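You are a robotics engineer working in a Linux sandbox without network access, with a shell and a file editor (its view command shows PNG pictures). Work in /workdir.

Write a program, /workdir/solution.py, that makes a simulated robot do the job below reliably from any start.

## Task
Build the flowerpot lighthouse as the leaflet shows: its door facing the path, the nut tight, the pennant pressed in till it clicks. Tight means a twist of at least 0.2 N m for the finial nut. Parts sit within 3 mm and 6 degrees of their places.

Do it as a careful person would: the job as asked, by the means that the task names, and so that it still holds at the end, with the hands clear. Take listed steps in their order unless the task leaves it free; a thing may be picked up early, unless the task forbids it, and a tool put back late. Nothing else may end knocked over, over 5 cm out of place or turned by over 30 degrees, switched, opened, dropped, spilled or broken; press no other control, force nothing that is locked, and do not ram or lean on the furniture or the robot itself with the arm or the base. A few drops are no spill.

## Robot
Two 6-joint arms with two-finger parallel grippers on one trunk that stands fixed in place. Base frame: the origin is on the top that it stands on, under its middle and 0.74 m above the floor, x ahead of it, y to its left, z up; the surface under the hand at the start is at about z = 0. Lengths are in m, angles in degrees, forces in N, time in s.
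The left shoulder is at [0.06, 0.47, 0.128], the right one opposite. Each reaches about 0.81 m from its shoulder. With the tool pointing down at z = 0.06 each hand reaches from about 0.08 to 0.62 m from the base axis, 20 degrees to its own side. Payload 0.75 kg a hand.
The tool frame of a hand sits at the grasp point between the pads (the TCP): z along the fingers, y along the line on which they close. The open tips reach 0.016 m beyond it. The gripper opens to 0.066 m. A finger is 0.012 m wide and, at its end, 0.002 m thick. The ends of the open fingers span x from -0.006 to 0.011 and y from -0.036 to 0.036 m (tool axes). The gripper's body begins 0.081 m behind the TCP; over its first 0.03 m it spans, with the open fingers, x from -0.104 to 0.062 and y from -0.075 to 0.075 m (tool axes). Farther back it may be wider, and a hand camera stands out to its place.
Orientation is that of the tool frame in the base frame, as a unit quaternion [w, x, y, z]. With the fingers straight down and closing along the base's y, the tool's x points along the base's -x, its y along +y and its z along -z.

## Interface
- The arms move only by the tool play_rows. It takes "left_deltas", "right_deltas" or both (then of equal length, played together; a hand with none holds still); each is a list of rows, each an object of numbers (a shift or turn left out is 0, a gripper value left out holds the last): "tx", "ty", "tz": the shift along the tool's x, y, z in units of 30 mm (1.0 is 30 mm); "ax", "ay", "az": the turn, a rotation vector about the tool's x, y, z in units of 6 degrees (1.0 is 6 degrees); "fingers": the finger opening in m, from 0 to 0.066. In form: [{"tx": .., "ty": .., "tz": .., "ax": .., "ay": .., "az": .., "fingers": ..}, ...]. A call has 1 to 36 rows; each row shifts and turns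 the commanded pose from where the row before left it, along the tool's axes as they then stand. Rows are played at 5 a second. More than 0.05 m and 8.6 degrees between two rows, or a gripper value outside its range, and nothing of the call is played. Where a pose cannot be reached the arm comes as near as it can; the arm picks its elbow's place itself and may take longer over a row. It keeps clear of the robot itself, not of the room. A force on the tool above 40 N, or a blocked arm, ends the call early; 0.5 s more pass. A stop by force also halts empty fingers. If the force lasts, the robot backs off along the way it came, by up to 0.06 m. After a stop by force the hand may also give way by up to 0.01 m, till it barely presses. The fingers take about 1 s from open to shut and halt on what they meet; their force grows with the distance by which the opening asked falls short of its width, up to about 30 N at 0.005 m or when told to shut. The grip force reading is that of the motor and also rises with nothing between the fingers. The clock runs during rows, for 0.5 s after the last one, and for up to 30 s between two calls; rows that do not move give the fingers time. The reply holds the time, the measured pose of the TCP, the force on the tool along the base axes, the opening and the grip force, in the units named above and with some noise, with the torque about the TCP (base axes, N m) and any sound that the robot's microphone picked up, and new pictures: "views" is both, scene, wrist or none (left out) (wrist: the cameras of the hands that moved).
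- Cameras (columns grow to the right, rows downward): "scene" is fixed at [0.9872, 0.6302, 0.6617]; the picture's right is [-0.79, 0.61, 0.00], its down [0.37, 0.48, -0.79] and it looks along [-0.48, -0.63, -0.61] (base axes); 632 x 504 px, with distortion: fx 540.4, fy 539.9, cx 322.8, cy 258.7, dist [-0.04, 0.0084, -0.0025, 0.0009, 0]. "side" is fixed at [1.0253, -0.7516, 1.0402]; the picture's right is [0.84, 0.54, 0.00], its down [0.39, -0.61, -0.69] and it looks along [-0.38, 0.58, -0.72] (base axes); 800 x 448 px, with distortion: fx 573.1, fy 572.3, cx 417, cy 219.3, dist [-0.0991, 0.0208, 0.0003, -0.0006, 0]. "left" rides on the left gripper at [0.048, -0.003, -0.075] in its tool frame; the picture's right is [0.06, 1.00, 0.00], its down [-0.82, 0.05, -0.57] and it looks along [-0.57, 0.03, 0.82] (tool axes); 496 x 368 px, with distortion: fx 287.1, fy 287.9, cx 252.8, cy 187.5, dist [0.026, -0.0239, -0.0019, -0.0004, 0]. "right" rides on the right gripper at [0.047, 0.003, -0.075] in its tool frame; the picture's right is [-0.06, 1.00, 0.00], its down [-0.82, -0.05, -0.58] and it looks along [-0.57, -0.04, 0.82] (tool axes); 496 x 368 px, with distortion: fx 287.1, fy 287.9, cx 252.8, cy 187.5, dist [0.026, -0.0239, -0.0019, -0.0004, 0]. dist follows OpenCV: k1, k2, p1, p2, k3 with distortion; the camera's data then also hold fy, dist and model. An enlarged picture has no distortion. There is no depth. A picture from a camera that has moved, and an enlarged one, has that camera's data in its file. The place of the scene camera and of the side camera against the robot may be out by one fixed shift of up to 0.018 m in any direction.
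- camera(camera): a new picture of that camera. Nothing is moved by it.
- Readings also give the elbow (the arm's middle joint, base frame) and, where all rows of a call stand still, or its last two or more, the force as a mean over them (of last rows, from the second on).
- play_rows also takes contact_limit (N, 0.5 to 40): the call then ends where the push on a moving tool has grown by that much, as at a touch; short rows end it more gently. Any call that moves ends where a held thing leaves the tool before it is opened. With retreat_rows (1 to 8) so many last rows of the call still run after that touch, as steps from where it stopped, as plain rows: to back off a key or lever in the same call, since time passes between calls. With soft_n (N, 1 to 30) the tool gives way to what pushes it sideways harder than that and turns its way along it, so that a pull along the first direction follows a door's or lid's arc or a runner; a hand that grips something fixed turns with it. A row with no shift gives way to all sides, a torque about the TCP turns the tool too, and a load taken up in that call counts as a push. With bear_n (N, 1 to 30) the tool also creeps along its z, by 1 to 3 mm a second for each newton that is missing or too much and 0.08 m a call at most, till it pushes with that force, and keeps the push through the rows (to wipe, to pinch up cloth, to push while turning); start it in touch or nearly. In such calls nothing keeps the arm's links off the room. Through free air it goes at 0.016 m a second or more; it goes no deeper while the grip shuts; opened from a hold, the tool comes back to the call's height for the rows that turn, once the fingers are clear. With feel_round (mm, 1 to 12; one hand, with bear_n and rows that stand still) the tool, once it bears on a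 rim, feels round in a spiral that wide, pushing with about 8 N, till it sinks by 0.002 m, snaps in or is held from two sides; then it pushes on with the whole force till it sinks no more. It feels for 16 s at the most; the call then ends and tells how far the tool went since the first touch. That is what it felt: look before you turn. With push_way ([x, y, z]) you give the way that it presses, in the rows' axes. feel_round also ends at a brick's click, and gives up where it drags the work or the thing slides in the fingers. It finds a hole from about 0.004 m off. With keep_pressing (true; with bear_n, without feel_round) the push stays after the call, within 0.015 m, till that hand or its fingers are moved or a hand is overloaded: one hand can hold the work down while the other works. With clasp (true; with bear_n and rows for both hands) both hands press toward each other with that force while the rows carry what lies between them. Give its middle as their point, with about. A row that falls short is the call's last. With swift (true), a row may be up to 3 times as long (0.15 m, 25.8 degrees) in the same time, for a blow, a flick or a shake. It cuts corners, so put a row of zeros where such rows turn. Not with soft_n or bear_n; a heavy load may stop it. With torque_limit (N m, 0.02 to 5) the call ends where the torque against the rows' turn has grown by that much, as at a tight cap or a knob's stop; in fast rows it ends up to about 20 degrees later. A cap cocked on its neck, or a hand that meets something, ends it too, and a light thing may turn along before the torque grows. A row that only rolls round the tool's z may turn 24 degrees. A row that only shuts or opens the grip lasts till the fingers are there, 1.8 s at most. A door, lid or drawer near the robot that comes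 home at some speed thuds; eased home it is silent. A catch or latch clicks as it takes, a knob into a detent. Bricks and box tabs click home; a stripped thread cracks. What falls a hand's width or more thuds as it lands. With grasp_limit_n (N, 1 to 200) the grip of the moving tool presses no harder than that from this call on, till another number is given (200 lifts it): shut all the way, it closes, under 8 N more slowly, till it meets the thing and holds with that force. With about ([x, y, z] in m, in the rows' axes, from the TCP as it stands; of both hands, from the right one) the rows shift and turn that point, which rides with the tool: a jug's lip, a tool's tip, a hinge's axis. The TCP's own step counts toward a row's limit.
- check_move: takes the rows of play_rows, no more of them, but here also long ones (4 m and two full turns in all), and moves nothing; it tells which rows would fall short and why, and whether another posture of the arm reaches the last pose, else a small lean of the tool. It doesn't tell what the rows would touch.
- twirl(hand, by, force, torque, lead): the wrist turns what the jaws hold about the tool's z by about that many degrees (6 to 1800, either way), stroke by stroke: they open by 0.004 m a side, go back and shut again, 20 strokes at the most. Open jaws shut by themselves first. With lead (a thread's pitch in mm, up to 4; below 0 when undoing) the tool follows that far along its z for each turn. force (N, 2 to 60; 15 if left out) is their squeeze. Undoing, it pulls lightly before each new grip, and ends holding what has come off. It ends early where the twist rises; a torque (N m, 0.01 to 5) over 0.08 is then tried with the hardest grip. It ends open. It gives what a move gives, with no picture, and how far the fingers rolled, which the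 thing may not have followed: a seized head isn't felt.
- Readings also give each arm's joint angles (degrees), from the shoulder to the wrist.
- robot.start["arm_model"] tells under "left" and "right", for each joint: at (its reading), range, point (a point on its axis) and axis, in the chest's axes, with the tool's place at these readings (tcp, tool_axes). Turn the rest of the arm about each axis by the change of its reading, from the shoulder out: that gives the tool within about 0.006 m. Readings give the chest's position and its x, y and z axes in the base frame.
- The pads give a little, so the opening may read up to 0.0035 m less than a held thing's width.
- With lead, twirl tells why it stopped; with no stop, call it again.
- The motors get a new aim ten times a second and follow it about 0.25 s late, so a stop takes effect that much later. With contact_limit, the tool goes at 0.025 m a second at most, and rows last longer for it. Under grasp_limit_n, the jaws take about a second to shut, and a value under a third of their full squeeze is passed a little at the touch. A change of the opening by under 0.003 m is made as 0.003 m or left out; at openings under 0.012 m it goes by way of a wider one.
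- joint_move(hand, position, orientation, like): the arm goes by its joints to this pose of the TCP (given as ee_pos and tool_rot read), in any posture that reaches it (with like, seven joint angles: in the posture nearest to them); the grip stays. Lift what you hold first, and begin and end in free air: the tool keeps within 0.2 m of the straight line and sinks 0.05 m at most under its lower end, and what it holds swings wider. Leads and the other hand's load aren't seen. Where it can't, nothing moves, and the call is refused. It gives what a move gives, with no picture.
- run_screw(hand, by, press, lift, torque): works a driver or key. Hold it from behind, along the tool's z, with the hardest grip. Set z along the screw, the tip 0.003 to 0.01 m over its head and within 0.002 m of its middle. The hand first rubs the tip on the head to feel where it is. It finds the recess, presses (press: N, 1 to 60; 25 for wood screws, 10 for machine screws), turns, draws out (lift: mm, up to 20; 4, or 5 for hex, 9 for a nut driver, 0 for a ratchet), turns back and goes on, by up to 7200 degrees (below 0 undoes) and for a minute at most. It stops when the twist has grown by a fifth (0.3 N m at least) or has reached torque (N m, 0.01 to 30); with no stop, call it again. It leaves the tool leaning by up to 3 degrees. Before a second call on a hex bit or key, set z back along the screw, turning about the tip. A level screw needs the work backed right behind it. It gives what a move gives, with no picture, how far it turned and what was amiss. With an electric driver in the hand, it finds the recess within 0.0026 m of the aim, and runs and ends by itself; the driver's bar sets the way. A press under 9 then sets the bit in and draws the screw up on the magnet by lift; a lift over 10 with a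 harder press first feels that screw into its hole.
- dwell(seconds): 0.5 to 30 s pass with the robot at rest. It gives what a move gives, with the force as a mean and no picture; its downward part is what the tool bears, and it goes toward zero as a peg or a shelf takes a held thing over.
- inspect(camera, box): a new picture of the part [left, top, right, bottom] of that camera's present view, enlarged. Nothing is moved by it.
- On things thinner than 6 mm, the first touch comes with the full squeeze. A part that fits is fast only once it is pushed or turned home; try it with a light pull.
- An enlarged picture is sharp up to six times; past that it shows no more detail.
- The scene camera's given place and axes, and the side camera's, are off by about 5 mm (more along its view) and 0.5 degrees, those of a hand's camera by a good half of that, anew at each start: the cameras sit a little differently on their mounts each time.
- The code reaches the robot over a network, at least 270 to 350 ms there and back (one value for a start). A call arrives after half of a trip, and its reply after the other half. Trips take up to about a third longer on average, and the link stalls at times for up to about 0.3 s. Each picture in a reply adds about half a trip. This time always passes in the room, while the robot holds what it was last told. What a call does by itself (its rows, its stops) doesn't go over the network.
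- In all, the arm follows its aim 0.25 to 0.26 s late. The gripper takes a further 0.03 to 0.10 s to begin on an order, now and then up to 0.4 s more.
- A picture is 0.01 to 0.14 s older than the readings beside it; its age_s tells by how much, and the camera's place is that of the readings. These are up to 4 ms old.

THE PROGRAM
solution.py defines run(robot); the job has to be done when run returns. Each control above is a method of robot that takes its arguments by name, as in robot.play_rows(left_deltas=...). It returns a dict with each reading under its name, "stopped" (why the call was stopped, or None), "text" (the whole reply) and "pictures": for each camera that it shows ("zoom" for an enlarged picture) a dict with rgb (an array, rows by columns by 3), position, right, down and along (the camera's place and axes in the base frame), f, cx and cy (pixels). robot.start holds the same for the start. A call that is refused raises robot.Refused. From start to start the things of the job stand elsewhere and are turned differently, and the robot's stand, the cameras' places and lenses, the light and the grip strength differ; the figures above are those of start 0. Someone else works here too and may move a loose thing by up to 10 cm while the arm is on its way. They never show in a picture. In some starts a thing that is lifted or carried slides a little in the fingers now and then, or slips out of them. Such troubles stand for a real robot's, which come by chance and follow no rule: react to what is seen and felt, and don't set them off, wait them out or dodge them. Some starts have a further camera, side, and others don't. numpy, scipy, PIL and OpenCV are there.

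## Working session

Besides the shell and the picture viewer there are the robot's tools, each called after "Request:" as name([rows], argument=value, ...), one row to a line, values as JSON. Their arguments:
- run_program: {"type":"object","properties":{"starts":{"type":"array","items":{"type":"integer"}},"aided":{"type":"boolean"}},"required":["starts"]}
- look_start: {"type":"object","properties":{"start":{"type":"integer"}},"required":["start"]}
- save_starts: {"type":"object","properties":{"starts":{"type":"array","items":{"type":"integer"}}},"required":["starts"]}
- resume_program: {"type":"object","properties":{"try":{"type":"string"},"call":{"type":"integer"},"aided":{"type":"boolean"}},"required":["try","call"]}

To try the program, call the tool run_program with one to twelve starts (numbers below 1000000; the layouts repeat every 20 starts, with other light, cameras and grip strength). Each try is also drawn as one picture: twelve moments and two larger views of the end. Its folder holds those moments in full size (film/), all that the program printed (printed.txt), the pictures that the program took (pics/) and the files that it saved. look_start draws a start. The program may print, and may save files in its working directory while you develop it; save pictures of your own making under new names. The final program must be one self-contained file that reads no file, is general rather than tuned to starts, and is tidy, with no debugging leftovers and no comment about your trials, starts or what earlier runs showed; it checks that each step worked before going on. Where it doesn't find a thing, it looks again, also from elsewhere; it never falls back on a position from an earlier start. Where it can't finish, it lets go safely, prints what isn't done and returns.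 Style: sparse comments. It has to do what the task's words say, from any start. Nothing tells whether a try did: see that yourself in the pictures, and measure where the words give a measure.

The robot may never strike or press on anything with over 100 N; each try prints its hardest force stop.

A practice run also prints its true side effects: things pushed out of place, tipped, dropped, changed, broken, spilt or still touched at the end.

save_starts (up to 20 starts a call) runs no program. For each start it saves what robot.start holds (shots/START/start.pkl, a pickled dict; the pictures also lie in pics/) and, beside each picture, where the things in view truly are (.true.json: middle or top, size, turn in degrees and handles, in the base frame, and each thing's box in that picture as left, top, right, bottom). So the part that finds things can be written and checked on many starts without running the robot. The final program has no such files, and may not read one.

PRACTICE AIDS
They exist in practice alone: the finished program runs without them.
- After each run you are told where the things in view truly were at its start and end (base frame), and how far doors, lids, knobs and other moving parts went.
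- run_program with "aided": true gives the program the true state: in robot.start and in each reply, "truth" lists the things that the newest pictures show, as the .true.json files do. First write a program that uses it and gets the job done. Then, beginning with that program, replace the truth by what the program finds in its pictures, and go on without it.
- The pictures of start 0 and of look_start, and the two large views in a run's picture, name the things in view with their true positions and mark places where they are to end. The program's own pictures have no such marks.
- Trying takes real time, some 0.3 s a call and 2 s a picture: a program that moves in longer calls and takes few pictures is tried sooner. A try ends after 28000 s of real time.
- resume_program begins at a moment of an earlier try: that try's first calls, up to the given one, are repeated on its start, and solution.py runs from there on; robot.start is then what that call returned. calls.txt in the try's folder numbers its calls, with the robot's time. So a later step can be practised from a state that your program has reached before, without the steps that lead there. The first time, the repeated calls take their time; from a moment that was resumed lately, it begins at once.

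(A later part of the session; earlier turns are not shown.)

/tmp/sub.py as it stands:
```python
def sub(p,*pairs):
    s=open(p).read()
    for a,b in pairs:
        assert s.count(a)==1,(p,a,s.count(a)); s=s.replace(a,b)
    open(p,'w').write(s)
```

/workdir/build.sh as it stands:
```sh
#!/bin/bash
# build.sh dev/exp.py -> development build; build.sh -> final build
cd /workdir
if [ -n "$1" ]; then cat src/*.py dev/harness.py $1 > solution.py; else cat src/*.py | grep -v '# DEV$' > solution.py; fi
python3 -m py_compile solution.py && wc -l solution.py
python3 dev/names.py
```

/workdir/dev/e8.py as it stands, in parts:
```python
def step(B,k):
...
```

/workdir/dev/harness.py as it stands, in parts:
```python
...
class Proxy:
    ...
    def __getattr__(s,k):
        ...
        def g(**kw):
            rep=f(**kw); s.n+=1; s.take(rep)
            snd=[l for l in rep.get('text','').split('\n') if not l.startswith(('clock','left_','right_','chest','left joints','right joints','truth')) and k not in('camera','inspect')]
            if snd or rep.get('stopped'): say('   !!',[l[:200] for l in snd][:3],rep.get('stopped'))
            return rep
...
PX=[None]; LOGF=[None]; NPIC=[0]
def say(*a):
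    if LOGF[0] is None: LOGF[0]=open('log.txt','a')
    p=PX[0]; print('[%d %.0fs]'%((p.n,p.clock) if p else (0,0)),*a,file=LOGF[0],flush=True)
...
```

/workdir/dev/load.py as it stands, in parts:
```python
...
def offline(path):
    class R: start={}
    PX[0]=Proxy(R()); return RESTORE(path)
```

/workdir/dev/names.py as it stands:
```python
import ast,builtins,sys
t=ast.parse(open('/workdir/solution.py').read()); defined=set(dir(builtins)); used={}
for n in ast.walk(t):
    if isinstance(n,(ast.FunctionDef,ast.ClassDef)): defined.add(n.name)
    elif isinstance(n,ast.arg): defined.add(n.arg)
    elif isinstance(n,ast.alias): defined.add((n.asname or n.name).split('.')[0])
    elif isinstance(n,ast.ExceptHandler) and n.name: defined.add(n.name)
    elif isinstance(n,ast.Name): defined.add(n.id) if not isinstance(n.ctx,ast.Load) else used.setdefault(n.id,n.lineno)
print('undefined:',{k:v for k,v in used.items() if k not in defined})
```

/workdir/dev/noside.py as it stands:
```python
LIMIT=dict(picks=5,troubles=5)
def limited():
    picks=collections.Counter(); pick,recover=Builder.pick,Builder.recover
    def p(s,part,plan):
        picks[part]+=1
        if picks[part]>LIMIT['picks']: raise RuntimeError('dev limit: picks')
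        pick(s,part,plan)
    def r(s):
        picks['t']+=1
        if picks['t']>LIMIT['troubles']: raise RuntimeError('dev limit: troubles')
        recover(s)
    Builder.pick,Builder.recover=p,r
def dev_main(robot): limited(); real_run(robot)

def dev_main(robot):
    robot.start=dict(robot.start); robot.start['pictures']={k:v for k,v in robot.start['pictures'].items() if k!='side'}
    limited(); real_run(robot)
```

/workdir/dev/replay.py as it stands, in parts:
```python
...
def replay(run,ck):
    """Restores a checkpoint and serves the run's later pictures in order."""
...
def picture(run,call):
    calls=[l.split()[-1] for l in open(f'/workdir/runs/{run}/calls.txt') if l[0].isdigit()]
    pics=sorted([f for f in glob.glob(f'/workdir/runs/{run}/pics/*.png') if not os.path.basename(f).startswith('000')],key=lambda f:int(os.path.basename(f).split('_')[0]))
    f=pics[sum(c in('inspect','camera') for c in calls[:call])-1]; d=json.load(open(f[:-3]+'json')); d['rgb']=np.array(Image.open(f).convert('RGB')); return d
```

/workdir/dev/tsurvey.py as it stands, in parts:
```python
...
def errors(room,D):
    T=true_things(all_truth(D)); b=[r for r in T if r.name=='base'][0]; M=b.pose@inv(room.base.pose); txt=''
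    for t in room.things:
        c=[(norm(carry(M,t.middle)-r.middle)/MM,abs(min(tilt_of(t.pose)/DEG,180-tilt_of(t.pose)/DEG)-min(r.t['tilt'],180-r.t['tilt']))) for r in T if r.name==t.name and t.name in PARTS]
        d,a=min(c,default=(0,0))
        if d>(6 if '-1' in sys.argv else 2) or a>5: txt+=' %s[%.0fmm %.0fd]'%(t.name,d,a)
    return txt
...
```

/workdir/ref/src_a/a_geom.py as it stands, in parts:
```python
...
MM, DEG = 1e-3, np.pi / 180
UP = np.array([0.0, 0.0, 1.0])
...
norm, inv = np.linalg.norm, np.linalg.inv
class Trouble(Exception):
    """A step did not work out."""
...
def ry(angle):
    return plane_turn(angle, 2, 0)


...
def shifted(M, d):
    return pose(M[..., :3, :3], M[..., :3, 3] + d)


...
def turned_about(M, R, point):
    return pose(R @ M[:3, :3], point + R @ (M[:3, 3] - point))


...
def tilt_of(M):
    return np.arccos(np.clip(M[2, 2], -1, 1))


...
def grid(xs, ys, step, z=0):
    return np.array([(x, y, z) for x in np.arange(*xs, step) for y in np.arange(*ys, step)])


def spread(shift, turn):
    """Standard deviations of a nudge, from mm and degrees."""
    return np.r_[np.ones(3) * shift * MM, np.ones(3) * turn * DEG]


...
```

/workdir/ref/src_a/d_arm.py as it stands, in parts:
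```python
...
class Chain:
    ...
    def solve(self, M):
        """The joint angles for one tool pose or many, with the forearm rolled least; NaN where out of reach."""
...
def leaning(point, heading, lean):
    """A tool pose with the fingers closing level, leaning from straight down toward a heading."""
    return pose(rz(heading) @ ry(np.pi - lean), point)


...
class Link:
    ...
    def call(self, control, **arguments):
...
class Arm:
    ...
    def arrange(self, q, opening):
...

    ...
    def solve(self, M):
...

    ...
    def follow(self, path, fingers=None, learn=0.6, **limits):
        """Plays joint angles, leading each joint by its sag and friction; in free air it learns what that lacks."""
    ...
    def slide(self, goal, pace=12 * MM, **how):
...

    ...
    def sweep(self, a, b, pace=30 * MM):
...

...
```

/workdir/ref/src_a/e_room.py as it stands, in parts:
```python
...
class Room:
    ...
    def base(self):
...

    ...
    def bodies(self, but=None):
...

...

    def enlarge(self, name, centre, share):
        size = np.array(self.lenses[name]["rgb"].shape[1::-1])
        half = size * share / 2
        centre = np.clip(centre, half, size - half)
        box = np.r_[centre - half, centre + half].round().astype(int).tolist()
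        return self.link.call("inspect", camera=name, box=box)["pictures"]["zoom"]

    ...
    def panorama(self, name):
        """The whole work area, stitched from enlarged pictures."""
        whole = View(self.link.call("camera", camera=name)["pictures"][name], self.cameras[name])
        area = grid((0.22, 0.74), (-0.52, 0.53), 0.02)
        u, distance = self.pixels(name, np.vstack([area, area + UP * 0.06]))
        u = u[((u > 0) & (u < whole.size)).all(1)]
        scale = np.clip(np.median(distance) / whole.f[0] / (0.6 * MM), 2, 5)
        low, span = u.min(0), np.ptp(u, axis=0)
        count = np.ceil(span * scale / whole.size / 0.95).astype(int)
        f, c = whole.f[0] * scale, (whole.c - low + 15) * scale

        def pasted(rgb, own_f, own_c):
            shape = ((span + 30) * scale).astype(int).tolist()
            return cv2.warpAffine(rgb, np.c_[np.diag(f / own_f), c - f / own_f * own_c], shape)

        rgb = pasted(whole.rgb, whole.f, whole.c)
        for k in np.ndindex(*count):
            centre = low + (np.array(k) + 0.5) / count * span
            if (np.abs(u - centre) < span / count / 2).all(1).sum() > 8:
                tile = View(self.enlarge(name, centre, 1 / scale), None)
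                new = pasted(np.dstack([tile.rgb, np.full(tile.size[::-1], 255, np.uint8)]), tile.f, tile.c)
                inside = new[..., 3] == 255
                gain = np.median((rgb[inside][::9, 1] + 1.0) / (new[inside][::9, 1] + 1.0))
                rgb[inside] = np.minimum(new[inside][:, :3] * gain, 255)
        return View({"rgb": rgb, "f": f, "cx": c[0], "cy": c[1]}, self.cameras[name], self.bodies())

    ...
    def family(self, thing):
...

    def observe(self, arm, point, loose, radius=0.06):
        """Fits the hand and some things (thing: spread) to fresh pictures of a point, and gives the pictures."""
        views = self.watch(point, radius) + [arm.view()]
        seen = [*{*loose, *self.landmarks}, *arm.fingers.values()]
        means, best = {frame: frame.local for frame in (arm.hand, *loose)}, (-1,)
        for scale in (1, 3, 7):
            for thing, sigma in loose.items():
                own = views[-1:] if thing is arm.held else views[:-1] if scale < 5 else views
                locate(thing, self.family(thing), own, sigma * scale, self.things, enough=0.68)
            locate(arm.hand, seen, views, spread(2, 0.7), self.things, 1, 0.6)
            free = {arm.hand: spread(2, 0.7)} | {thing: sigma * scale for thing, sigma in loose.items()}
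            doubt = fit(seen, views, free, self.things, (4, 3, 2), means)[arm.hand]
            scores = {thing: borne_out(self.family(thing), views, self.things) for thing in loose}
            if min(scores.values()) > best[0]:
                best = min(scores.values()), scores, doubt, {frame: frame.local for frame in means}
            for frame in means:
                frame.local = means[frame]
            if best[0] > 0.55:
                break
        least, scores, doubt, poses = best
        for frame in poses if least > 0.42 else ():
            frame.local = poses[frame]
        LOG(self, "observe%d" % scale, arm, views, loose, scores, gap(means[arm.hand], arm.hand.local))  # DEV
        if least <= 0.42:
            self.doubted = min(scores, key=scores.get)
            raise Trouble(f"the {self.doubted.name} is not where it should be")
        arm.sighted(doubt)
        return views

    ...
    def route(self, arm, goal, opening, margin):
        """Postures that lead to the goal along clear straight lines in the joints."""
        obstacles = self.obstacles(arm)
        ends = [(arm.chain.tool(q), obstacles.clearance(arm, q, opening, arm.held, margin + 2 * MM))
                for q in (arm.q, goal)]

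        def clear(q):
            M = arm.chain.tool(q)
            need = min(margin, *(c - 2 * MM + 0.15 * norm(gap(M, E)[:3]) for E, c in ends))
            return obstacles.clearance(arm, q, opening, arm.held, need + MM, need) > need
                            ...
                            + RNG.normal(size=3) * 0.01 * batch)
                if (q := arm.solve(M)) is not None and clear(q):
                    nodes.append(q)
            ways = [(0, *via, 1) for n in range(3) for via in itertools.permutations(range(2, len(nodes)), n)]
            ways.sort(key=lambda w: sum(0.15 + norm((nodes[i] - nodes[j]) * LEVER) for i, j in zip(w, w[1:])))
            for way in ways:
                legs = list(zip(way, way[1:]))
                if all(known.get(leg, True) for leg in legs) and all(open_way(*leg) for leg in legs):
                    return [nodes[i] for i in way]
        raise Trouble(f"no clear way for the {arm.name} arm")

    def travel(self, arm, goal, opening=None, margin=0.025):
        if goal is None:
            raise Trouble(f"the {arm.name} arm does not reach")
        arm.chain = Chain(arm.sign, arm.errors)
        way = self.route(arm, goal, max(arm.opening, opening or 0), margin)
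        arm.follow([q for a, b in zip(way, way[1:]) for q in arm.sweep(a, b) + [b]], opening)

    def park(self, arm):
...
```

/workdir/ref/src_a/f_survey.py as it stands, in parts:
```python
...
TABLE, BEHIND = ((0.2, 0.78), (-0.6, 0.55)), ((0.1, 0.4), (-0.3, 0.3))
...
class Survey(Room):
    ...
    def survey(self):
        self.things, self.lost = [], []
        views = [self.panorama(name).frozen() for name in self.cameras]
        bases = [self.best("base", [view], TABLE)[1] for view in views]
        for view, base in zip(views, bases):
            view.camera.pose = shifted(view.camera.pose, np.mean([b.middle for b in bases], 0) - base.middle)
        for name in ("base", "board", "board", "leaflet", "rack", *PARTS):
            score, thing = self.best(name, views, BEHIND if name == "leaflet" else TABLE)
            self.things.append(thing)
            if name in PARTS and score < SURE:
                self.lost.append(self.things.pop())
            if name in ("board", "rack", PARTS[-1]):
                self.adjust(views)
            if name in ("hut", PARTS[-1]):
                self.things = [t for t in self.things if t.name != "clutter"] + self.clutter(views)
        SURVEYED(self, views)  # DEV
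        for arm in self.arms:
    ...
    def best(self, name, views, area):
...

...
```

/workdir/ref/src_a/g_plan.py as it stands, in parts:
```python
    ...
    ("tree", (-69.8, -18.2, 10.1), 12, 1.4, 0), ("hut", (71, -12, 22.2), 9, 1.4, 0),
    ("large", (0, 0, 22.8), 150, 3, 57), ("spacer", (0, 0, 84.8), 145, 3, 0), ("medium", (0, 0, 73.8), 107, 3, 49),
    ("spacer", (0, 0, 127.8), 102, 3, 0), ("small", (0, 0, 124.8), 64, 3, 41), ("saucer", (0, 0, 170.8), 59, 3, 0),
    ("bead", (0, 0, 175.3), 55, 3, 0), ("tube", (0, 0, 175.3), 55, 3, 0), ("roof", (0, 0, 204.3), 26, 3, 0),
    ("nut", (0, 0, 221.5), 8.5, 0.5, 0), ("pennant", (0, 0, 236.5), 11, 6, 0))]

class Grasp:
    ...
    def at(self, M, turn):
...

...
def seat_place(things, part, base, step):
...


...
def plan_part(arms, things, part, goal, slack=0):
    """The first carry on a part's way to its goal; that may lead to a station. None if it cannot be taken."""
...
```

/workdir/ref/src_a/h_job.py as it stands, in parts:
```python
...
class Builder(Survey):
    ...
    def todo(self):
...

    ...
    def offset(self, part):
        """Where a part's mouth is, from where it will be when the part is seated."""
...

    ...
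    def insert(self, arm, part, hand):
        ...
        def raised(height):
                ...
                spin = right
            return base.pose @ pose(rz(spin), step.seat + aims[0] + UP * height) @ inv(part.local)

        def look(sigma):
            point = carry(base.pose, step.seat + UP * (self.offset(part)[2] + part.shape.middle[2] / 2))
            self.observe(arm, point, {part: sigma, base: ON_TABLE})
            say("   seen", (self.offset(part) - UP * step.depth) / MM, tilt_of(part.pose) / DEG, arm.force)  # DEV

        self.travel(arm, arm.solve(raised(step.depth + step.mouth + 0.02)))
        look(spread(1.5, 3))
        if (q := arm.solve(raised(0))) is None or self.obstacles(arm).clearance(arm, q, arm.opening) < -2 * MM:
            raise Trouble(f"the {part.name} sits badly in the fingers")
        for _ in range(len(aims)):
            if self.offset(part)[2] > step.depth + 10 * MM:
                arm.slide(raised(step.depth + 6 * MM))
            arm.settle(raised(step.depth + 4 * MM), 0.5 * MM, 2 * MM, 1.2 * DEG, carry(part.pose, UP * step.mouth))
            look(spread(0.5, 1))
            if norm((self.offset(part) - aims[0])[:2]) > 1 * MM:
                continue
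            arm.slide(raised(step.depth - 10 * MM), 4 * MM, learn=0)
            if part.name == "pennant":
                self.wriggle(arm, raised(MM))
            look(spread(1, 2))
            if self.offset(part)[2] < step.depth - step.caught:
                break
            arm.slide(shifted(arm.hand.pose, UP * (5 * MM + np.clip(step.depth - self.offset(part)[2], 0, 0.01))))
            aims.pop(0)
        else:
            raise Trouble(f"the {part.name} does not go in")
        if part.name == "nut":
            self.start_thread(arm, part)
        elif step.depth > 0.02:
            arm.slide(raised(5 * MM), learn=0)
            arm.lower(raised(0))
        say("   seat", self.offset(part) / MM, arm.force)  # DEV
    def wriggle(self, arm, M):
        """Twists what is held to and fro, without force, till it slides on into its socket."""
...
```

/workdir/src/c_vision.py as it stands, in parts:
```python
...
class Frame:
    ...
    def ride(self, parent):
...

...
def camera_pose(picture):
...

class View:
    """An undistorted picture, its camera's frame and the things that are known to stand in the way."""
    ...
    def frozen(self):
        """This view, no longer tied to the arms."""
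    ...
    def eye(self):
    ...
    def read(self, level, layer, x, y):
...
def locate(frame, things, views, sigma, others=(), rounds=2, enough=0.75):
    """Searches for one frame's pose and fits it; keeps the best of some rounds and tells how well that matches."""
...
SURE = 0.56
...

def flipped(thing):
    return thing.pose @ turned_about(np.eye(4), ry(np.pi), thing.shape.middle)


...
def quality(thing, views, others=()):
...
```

```bash
cd /workdir && cat > /tmp/ed.py <<'EOF'
exec(open('/workdir/dev/sub.py').read())
sub('/workdir/src/e_room.py',
('''    def enlarge(self, name, centre, share):''','''    def whole(self, name):
        return View(self.link.call("camera", camera=name)["pictures"][name], self.cameras[name], self.bodies())

    def enlarge(self, name, centre, share):'''),
('''        whole = View(self.link.call("camera", camera=name)["pictures"][name], self.cameras[name])
        area = grid((0.22, 0.74), (-0.52, 0.53), 0.02)
''','''        whole, area = self.whole(name), grid((0.22, 0.74), (-0.52, 0.53), 0.02)
'''),
('''                locate(thing, self.family(thing), own, sigma * scale, self.things, enough=0.68)
''','''                if not (thing is arm.held and scale > 5 and find_swing(thing, views, self.things)):
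                    locate(thing, self.family(thing), own, sigma * scale, self.things, enough=0.68)
'''),
('''        """Postures that lead to the goal along clear straight lines in the joints."""''',
 '''        """Postures that lead to the goal along clear straight lines in the joints, or None."""'''),
('''                    return [nodes[i] for i in way]
        raise Trouble(f"no clear way for the {arm.name} arm")
''','''                    return [nodes[i] for i in way]
'''),
('''        way = self.route(arm, goal, max(arm.opening, opening or 0), margin)
        arm.follow([q for a, b in zip(way, way[1:]) for q in arm.sweep(a, b) + [b]], opening)
''','''        for share in (1, 0.65, 0.4):  # a narrower way is taken more slowly
            if way := self.route(arm, goal, max(arm.opening, opening or 0), margin * share):
                path = [q for a, b in zip(way, way[1:]) for q in arm.sweep(a, b, 30 * MM * share) + [b]]
                share < 1 and say("   narrow", share)  # DEV
                return arm.follow(path, opening)
        raise Trouble(f"no clear way for the {arm.name} arm")
'''))
sub('/workdir/src/f_survey.py',
('''        views = [self.panorama(name).frozen() for name in self.cameras]
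        bases =''','''        views = [self.panorama(name).frozen() for name in self.cameras]
        wide = [self.whole(name) for name in self.cameras]
        bases ='''),
('''            score, thing = self.best(name, views, BEHIND if name == "leaflet" else TABLE)
''','''            score, thing = self.best(name, wide, BEHIND) if name == "leaflet" else self.best(name, views, TABLE)
'''))
sub('/workdir/src/c_vision.py',
('''def flipped(thing):''','''def find_swing(held, views, others):
    """Looks for a held thing that has swung far about the line between the pads; tells whether it was found."""
    start, found = held.local, [(SURE, held.local)]
    for angle in np.arange(-90, 91, 15) * DEG:
        held.local = turned_about(start, ry(angle), np.array([3, 0, 10]) * MM)
        locate(held, [held], views, spread(4, 5), others, 1)
        found.append((quality(held, views, others), held.local))
    score, held.local = max(found, key=lambda f: f[0])
    say("   swing", np.round([f[0] for f in found[1:]], 2).tolist())  # DEV
    return score > SURE


def flipped(thing):'''))
sub('/workdir/src/g_plan.py',
('''    ("large", (0, 0, 22.8), 150, 3, 57), ("spacer", (0, 0, 84.8), 145, 3, 0), ("medium", (0, 0, 73.8), 107, 3, 49),
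    ("spacer", (0, 0, 127.8), 102, 3, 0), ("small", (0, 0, 124.8), 64, 3, 41), ("saucer", (0, 0, 170.8), 59, 3, 0),
    ("bead", (0, 0, 175.3), 55, 3, 0), ("tube", (0, 0, 175.3), 55, 3, 0), ("roof", (0, 0, 204.3), 26, 3, 0),
''','''    ("large", (0, 0, 22.8), 150, 6, 57), ("spacer", (0, 0, 84.8), 145, 6, 0), ("medium", (0, 0, 73.8), 107, 6, 49),
    ("spacer", (0, 0, 127.8), 102, 6, 0), ("small", (0, 0, 124.8), 64, 6, 41), ("saucer", (0, 0, 170.8), 59, 6, 0),
    ("bead", (0, 0, 175.3), 55, 6, 0), ("tube", (0, 0, 175.3), 55, 6, 0), ("roof", (0, 0, 204.3), 26, 6, 0),
'''))
sub('/workdir/src/h_job.py',
('''        self.travel(arm, arm.solve(raised(step.depth + step.mouth + 0.02)))
''','''        def probe(depth):
            arm.slide(raised(step.depth - depth), 4 * MM, learn=0)
            if part.name == "pennant":
                self.wriggle(arm, raised(MM))
            look(spread(1, 2))
            return step.depth - self.offset(part)[2]

        self.travel(arm, arm.solve(raised(step.depth + step.mouth + 0.02)))
'''),
('''            arm.slide(raised(step.depth - 10 * MM), 4 * MM, learn=0)
            if part.name == "pennant":
                self.wriggle(arm, raised(MM))
            look(spread(1, 2))
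            if self.offset(part)[2] < step.depth - step.caught:
                break
            arm.slide(shifted(arm.hand.pose, UP * (5 * MM + np.clip(step.depth - self.offset(part)[2], 0, 0.01))))
''','''            sunk = probe(10 * MM)
            if step.depth > 0.02 and 2.8 * MM < sunk < step.caught:
                sunk = probe(19 * MM)
            if sunk > step.caught:
                break
            arm.slide(shifted(arm.hand.pose, UP * (5 * MM + np.clip(sunk, 0, 0.01))))
'''))
EOF
python3 /tmp/ed.py && ./build.sh dev/noside.py && cat > /tmp/r4.py <<'EOF'
__name__='x'; exec(open('/workdir/dev/replay.py').read())
import re
run='049_start4019'; B=offline(f'/workdir/runs/{run}/ck_0145_hut.pkl'); os.makedirs('/tmp/rep',exist_ok=True); os.chdir('/tmp/rep')
st,p=B.todo[0]; arm=B.arms[1]; B.park=None
seat=seat_place(B.things,p,B.base.pose,st); P=plan_part(B.arms,B.things,p,seat); print(P.grasp.lean/DEG,P.turn/DEG)
z,w=picture(run,179),picture(run,180)
q=arm.nominal.solve(camera_pose(w)@inv(arm.mount)); arm.q=q; arm.opening=.058; arm.arrange(q,.058)
a=B.arms[0]; a.q=a.solve(leaning(a.shoulder*[1,1,0]+[0.27,0,0.25],0,10*DEG)); a.arrange(a.q,.06)
p.ride(arm.hand); p.local=inv(P.grasp.at(np.eye(4),P.turn)); arm.held=p
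it=iter([{'pictures':{'zoom':z},'text':''},{'pictures':{'right':w},'text':''}]); PX[0].r.inspect=PX[0].r.camera=lambda **k:next(it); PX[0].r.Refused=RuntimeError
t=time.process_time(); B.observe(arm,p.middle,{p:spread(1.5,3)},.07); print(tilt_of(p.pose)/DEG,time.process_time()-t)
EOF
rm -rf /tmp/rep/dbg; python3 /tmp/r4.py; cp /tmp/rep/dbg/*.jpg /tmp/m.jpg
```

```text
2485 solution.py
undefined: {}
47.0 270.0
[147 0s]    swing [0.18, 0.15, 0.18, 0.15, 0.14, 0.17, 0.2, 0.25, 0.31, 0.56, 0.45, 0.35, 0.26]
[147 0s]    observe7 right {'large': 0.18} moved [0. 0. 0. 0. 0. 0.]Traceback (most recent call last):
  File "/tmp/r4.py", line 11, in <module>
    t=time.process_time(); B.observe(arm,p.middle,{p:spread(1.5,3)},.07); print(tilt_of(p.pose)/DEG,time.process_time()-t)
                           ~~~~~~~~~^^^^^^^^^^^^^^^^^^^^^^^^^^^^^^^^^^^^
  File "/workdir/src/e_room.py", line 162, in observe
    raise Trouble(f"the {self.doubted.name} is not where it should be")
x.Trouble: the large is not where it should be
```

View /tmp/m.jpg

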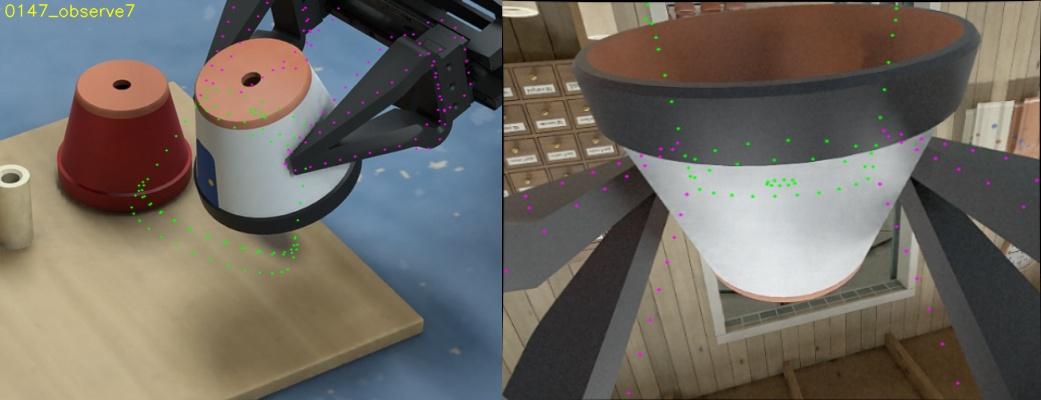

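```bash
cd /workdir && sed -i 's/locate(held, \[held\], views, spread(4, 5), others, 1)/locate(held, [held], views, spread(9, 6), others)/' src/c_vision.py && rm -rf /tmp/rep/dbg; python3 /tmp/r4.py 2>&1 | tail -4; cp /tmp/rep/dbg/*.jpg /tmp/m.jpg
sed -i "s/        c=\[(norm(carry(M,t.middle)/        if t.name=='leaflet': txt+=' L%s'%[(round(norm((carry(M,t.middle)-r.middle)[:2])\/MM),round(wrap(yaw_of(t.pose)-yaw_of(r.pose))\/DEG)) for r in T if r.name=='leaflet']\n&/" dev/tsurvey.py
(timeout 520 python3 dev/tsurvey.py -1 10 11 13 16 19 0 1 2 3 > /tmp/a0 2>&1 &  timeout 520 python3 dev/tsurvey.py 0 3 7 12 2 11 19 15 > /tmp/a1 2>&1; wait); cut -c1-200 /tmp/a0 /tmp/a1 | sed 's/[lf]0\.[0-9]* //g'
```

```text
47.0 270.0
[147 0s]    swing [0.18, 0.17, 0.19, 0.2, 0.22, 0.25, 0.27, 0.34, 0.56, 0.76, 0.65, 0.38, 0.32]
[147 0s]    observe7 right {'large': 0.74} moved [-0.41 -0.87  0.18 -0.24  0.38  0.42]
17.43562942250734 3.305495234
10 109s  L[] saucer[222mm 72d] |  L[] | lost [] clutter [] res [(1.5, 0.23), (0.6, 0.25)]
11 103s  L[] roof[17mm 0d] nut[532mm 44d] tube[1mm 70d] |  L[] | lost [] clutter [[24.0, 35.0, 40.0, 54.
13 111s  L[] hut[7mm 0d] nut[255mm 70d] pennant[8mm 1d] |  L[] | lost [] clutter [[25.0, 38.0, 32.0, 44.
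16 57s  L[] |  L[] | lost [] clutter [[23.0, 44.0, 38.0, 64.0]] res [(2.0, 0.33), (1.7, 0.28)]
19 65s  L[] small[14mm 0d] |  L[] | lost [] clutter [] res [(1.0, 0.27), (0.4, 0.29)]
0 101s  L[] |  L[] | lost [] clutter [[23.0, 46.0, 38.0, 64.0]] res [(0.9, 0.37), (0.7, 0.19)]
3 110s  L[] small[2mm 0d] saucer[3mm 0d] roof[2mm 0d] nut[2mm 0d] pennant[3mm 1d] spacer[2mm 1d] tube[3mm 0d] | l0.6
7 97s  L[] medium[2mm 0d] saucer[2mm 0d] hut[3mm 0d] bead[3mm 0d] nut[2mm 1d] pennant[3mm 1d] spacer[3mm 0d] spacer[2mm 0d] tube[2mm 0d] | f
12 98s  L[] medium[3mm 0d] small[2mm 0d] saucer[2mm 0d] roof[3mm 0d] hut[3mm 0d] tree[4mm 0d] bead[4mm 0d] nut[3mm 0d] pennant[4mm 2d] tube[3mm 0d] | l0
2 95s  L[] small[3mm 0d] saucer[3mm 0d] tree[2mm 0d] spacer[2mm 0d] spacer[2mm 0d] |  L[] small[2mm 0d] 
```

View /tmp/m.jpg

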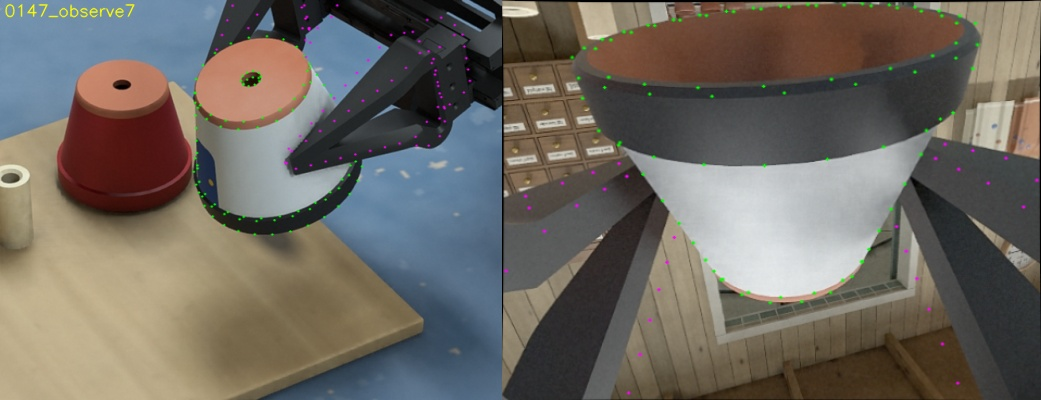

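```bash
cd /workdir && sed 's/[lf]0\.[0-9]* //g; s/^\([0-9]* [0-9]*s\)[^|]*|/\1/' /tmp/a1 | cut -c1-150; sed -i "s/startswith(('clock',/startswith(('stops so far','clock',/" dev/harness.py; ./build.sh dev/noside.py
```

```text
0 101s  L[] | lost [] clutter [[23.0, 46.0, 38.0, 64.0]] res [(0.9, 0.37), (0.7, 0.19)]
3 110s  L[] small[2mm 0d] saucer[3mm 0d] roof[2mm 0d] tree[2mm 0d] nut[2mm 0d] pennant[3mm 1d] tube[3mm 0d] spacer[2mm 1d] | lost [] clutter [[26.0, 4
7 97s  L[] medium[2mm 0d] saucer[2mm 0d] hut[3mm 0d] nut[2mm 1d] pennant[3mm 0d] spacer[3mm 0d] spacer[2mm 0d] bead[3mm 0d] tube[2mm 0d] | lost [] clu
12 98s  L[] medium[3mm 0d] saucer[2mm 0d] roof[3mm 0d] hut[3mm 0d] tree[4mm 0d] nut[3mm 0d] pennant[4mm 1d] tube[3mm 0d] bead[4mm 0d] | lost [] clutte
2 95s  L[] small[2mm 0d] saucer[3mm 0d] tree[2mm 0d] spacer[2mm 0d] spacer[2mm 0d] | lost [] clutter [[31.0, 54.0, 37.0, 59.0]] res [(0.8, 0.27), (0.4
2485 solution.py
undefined: {}
```

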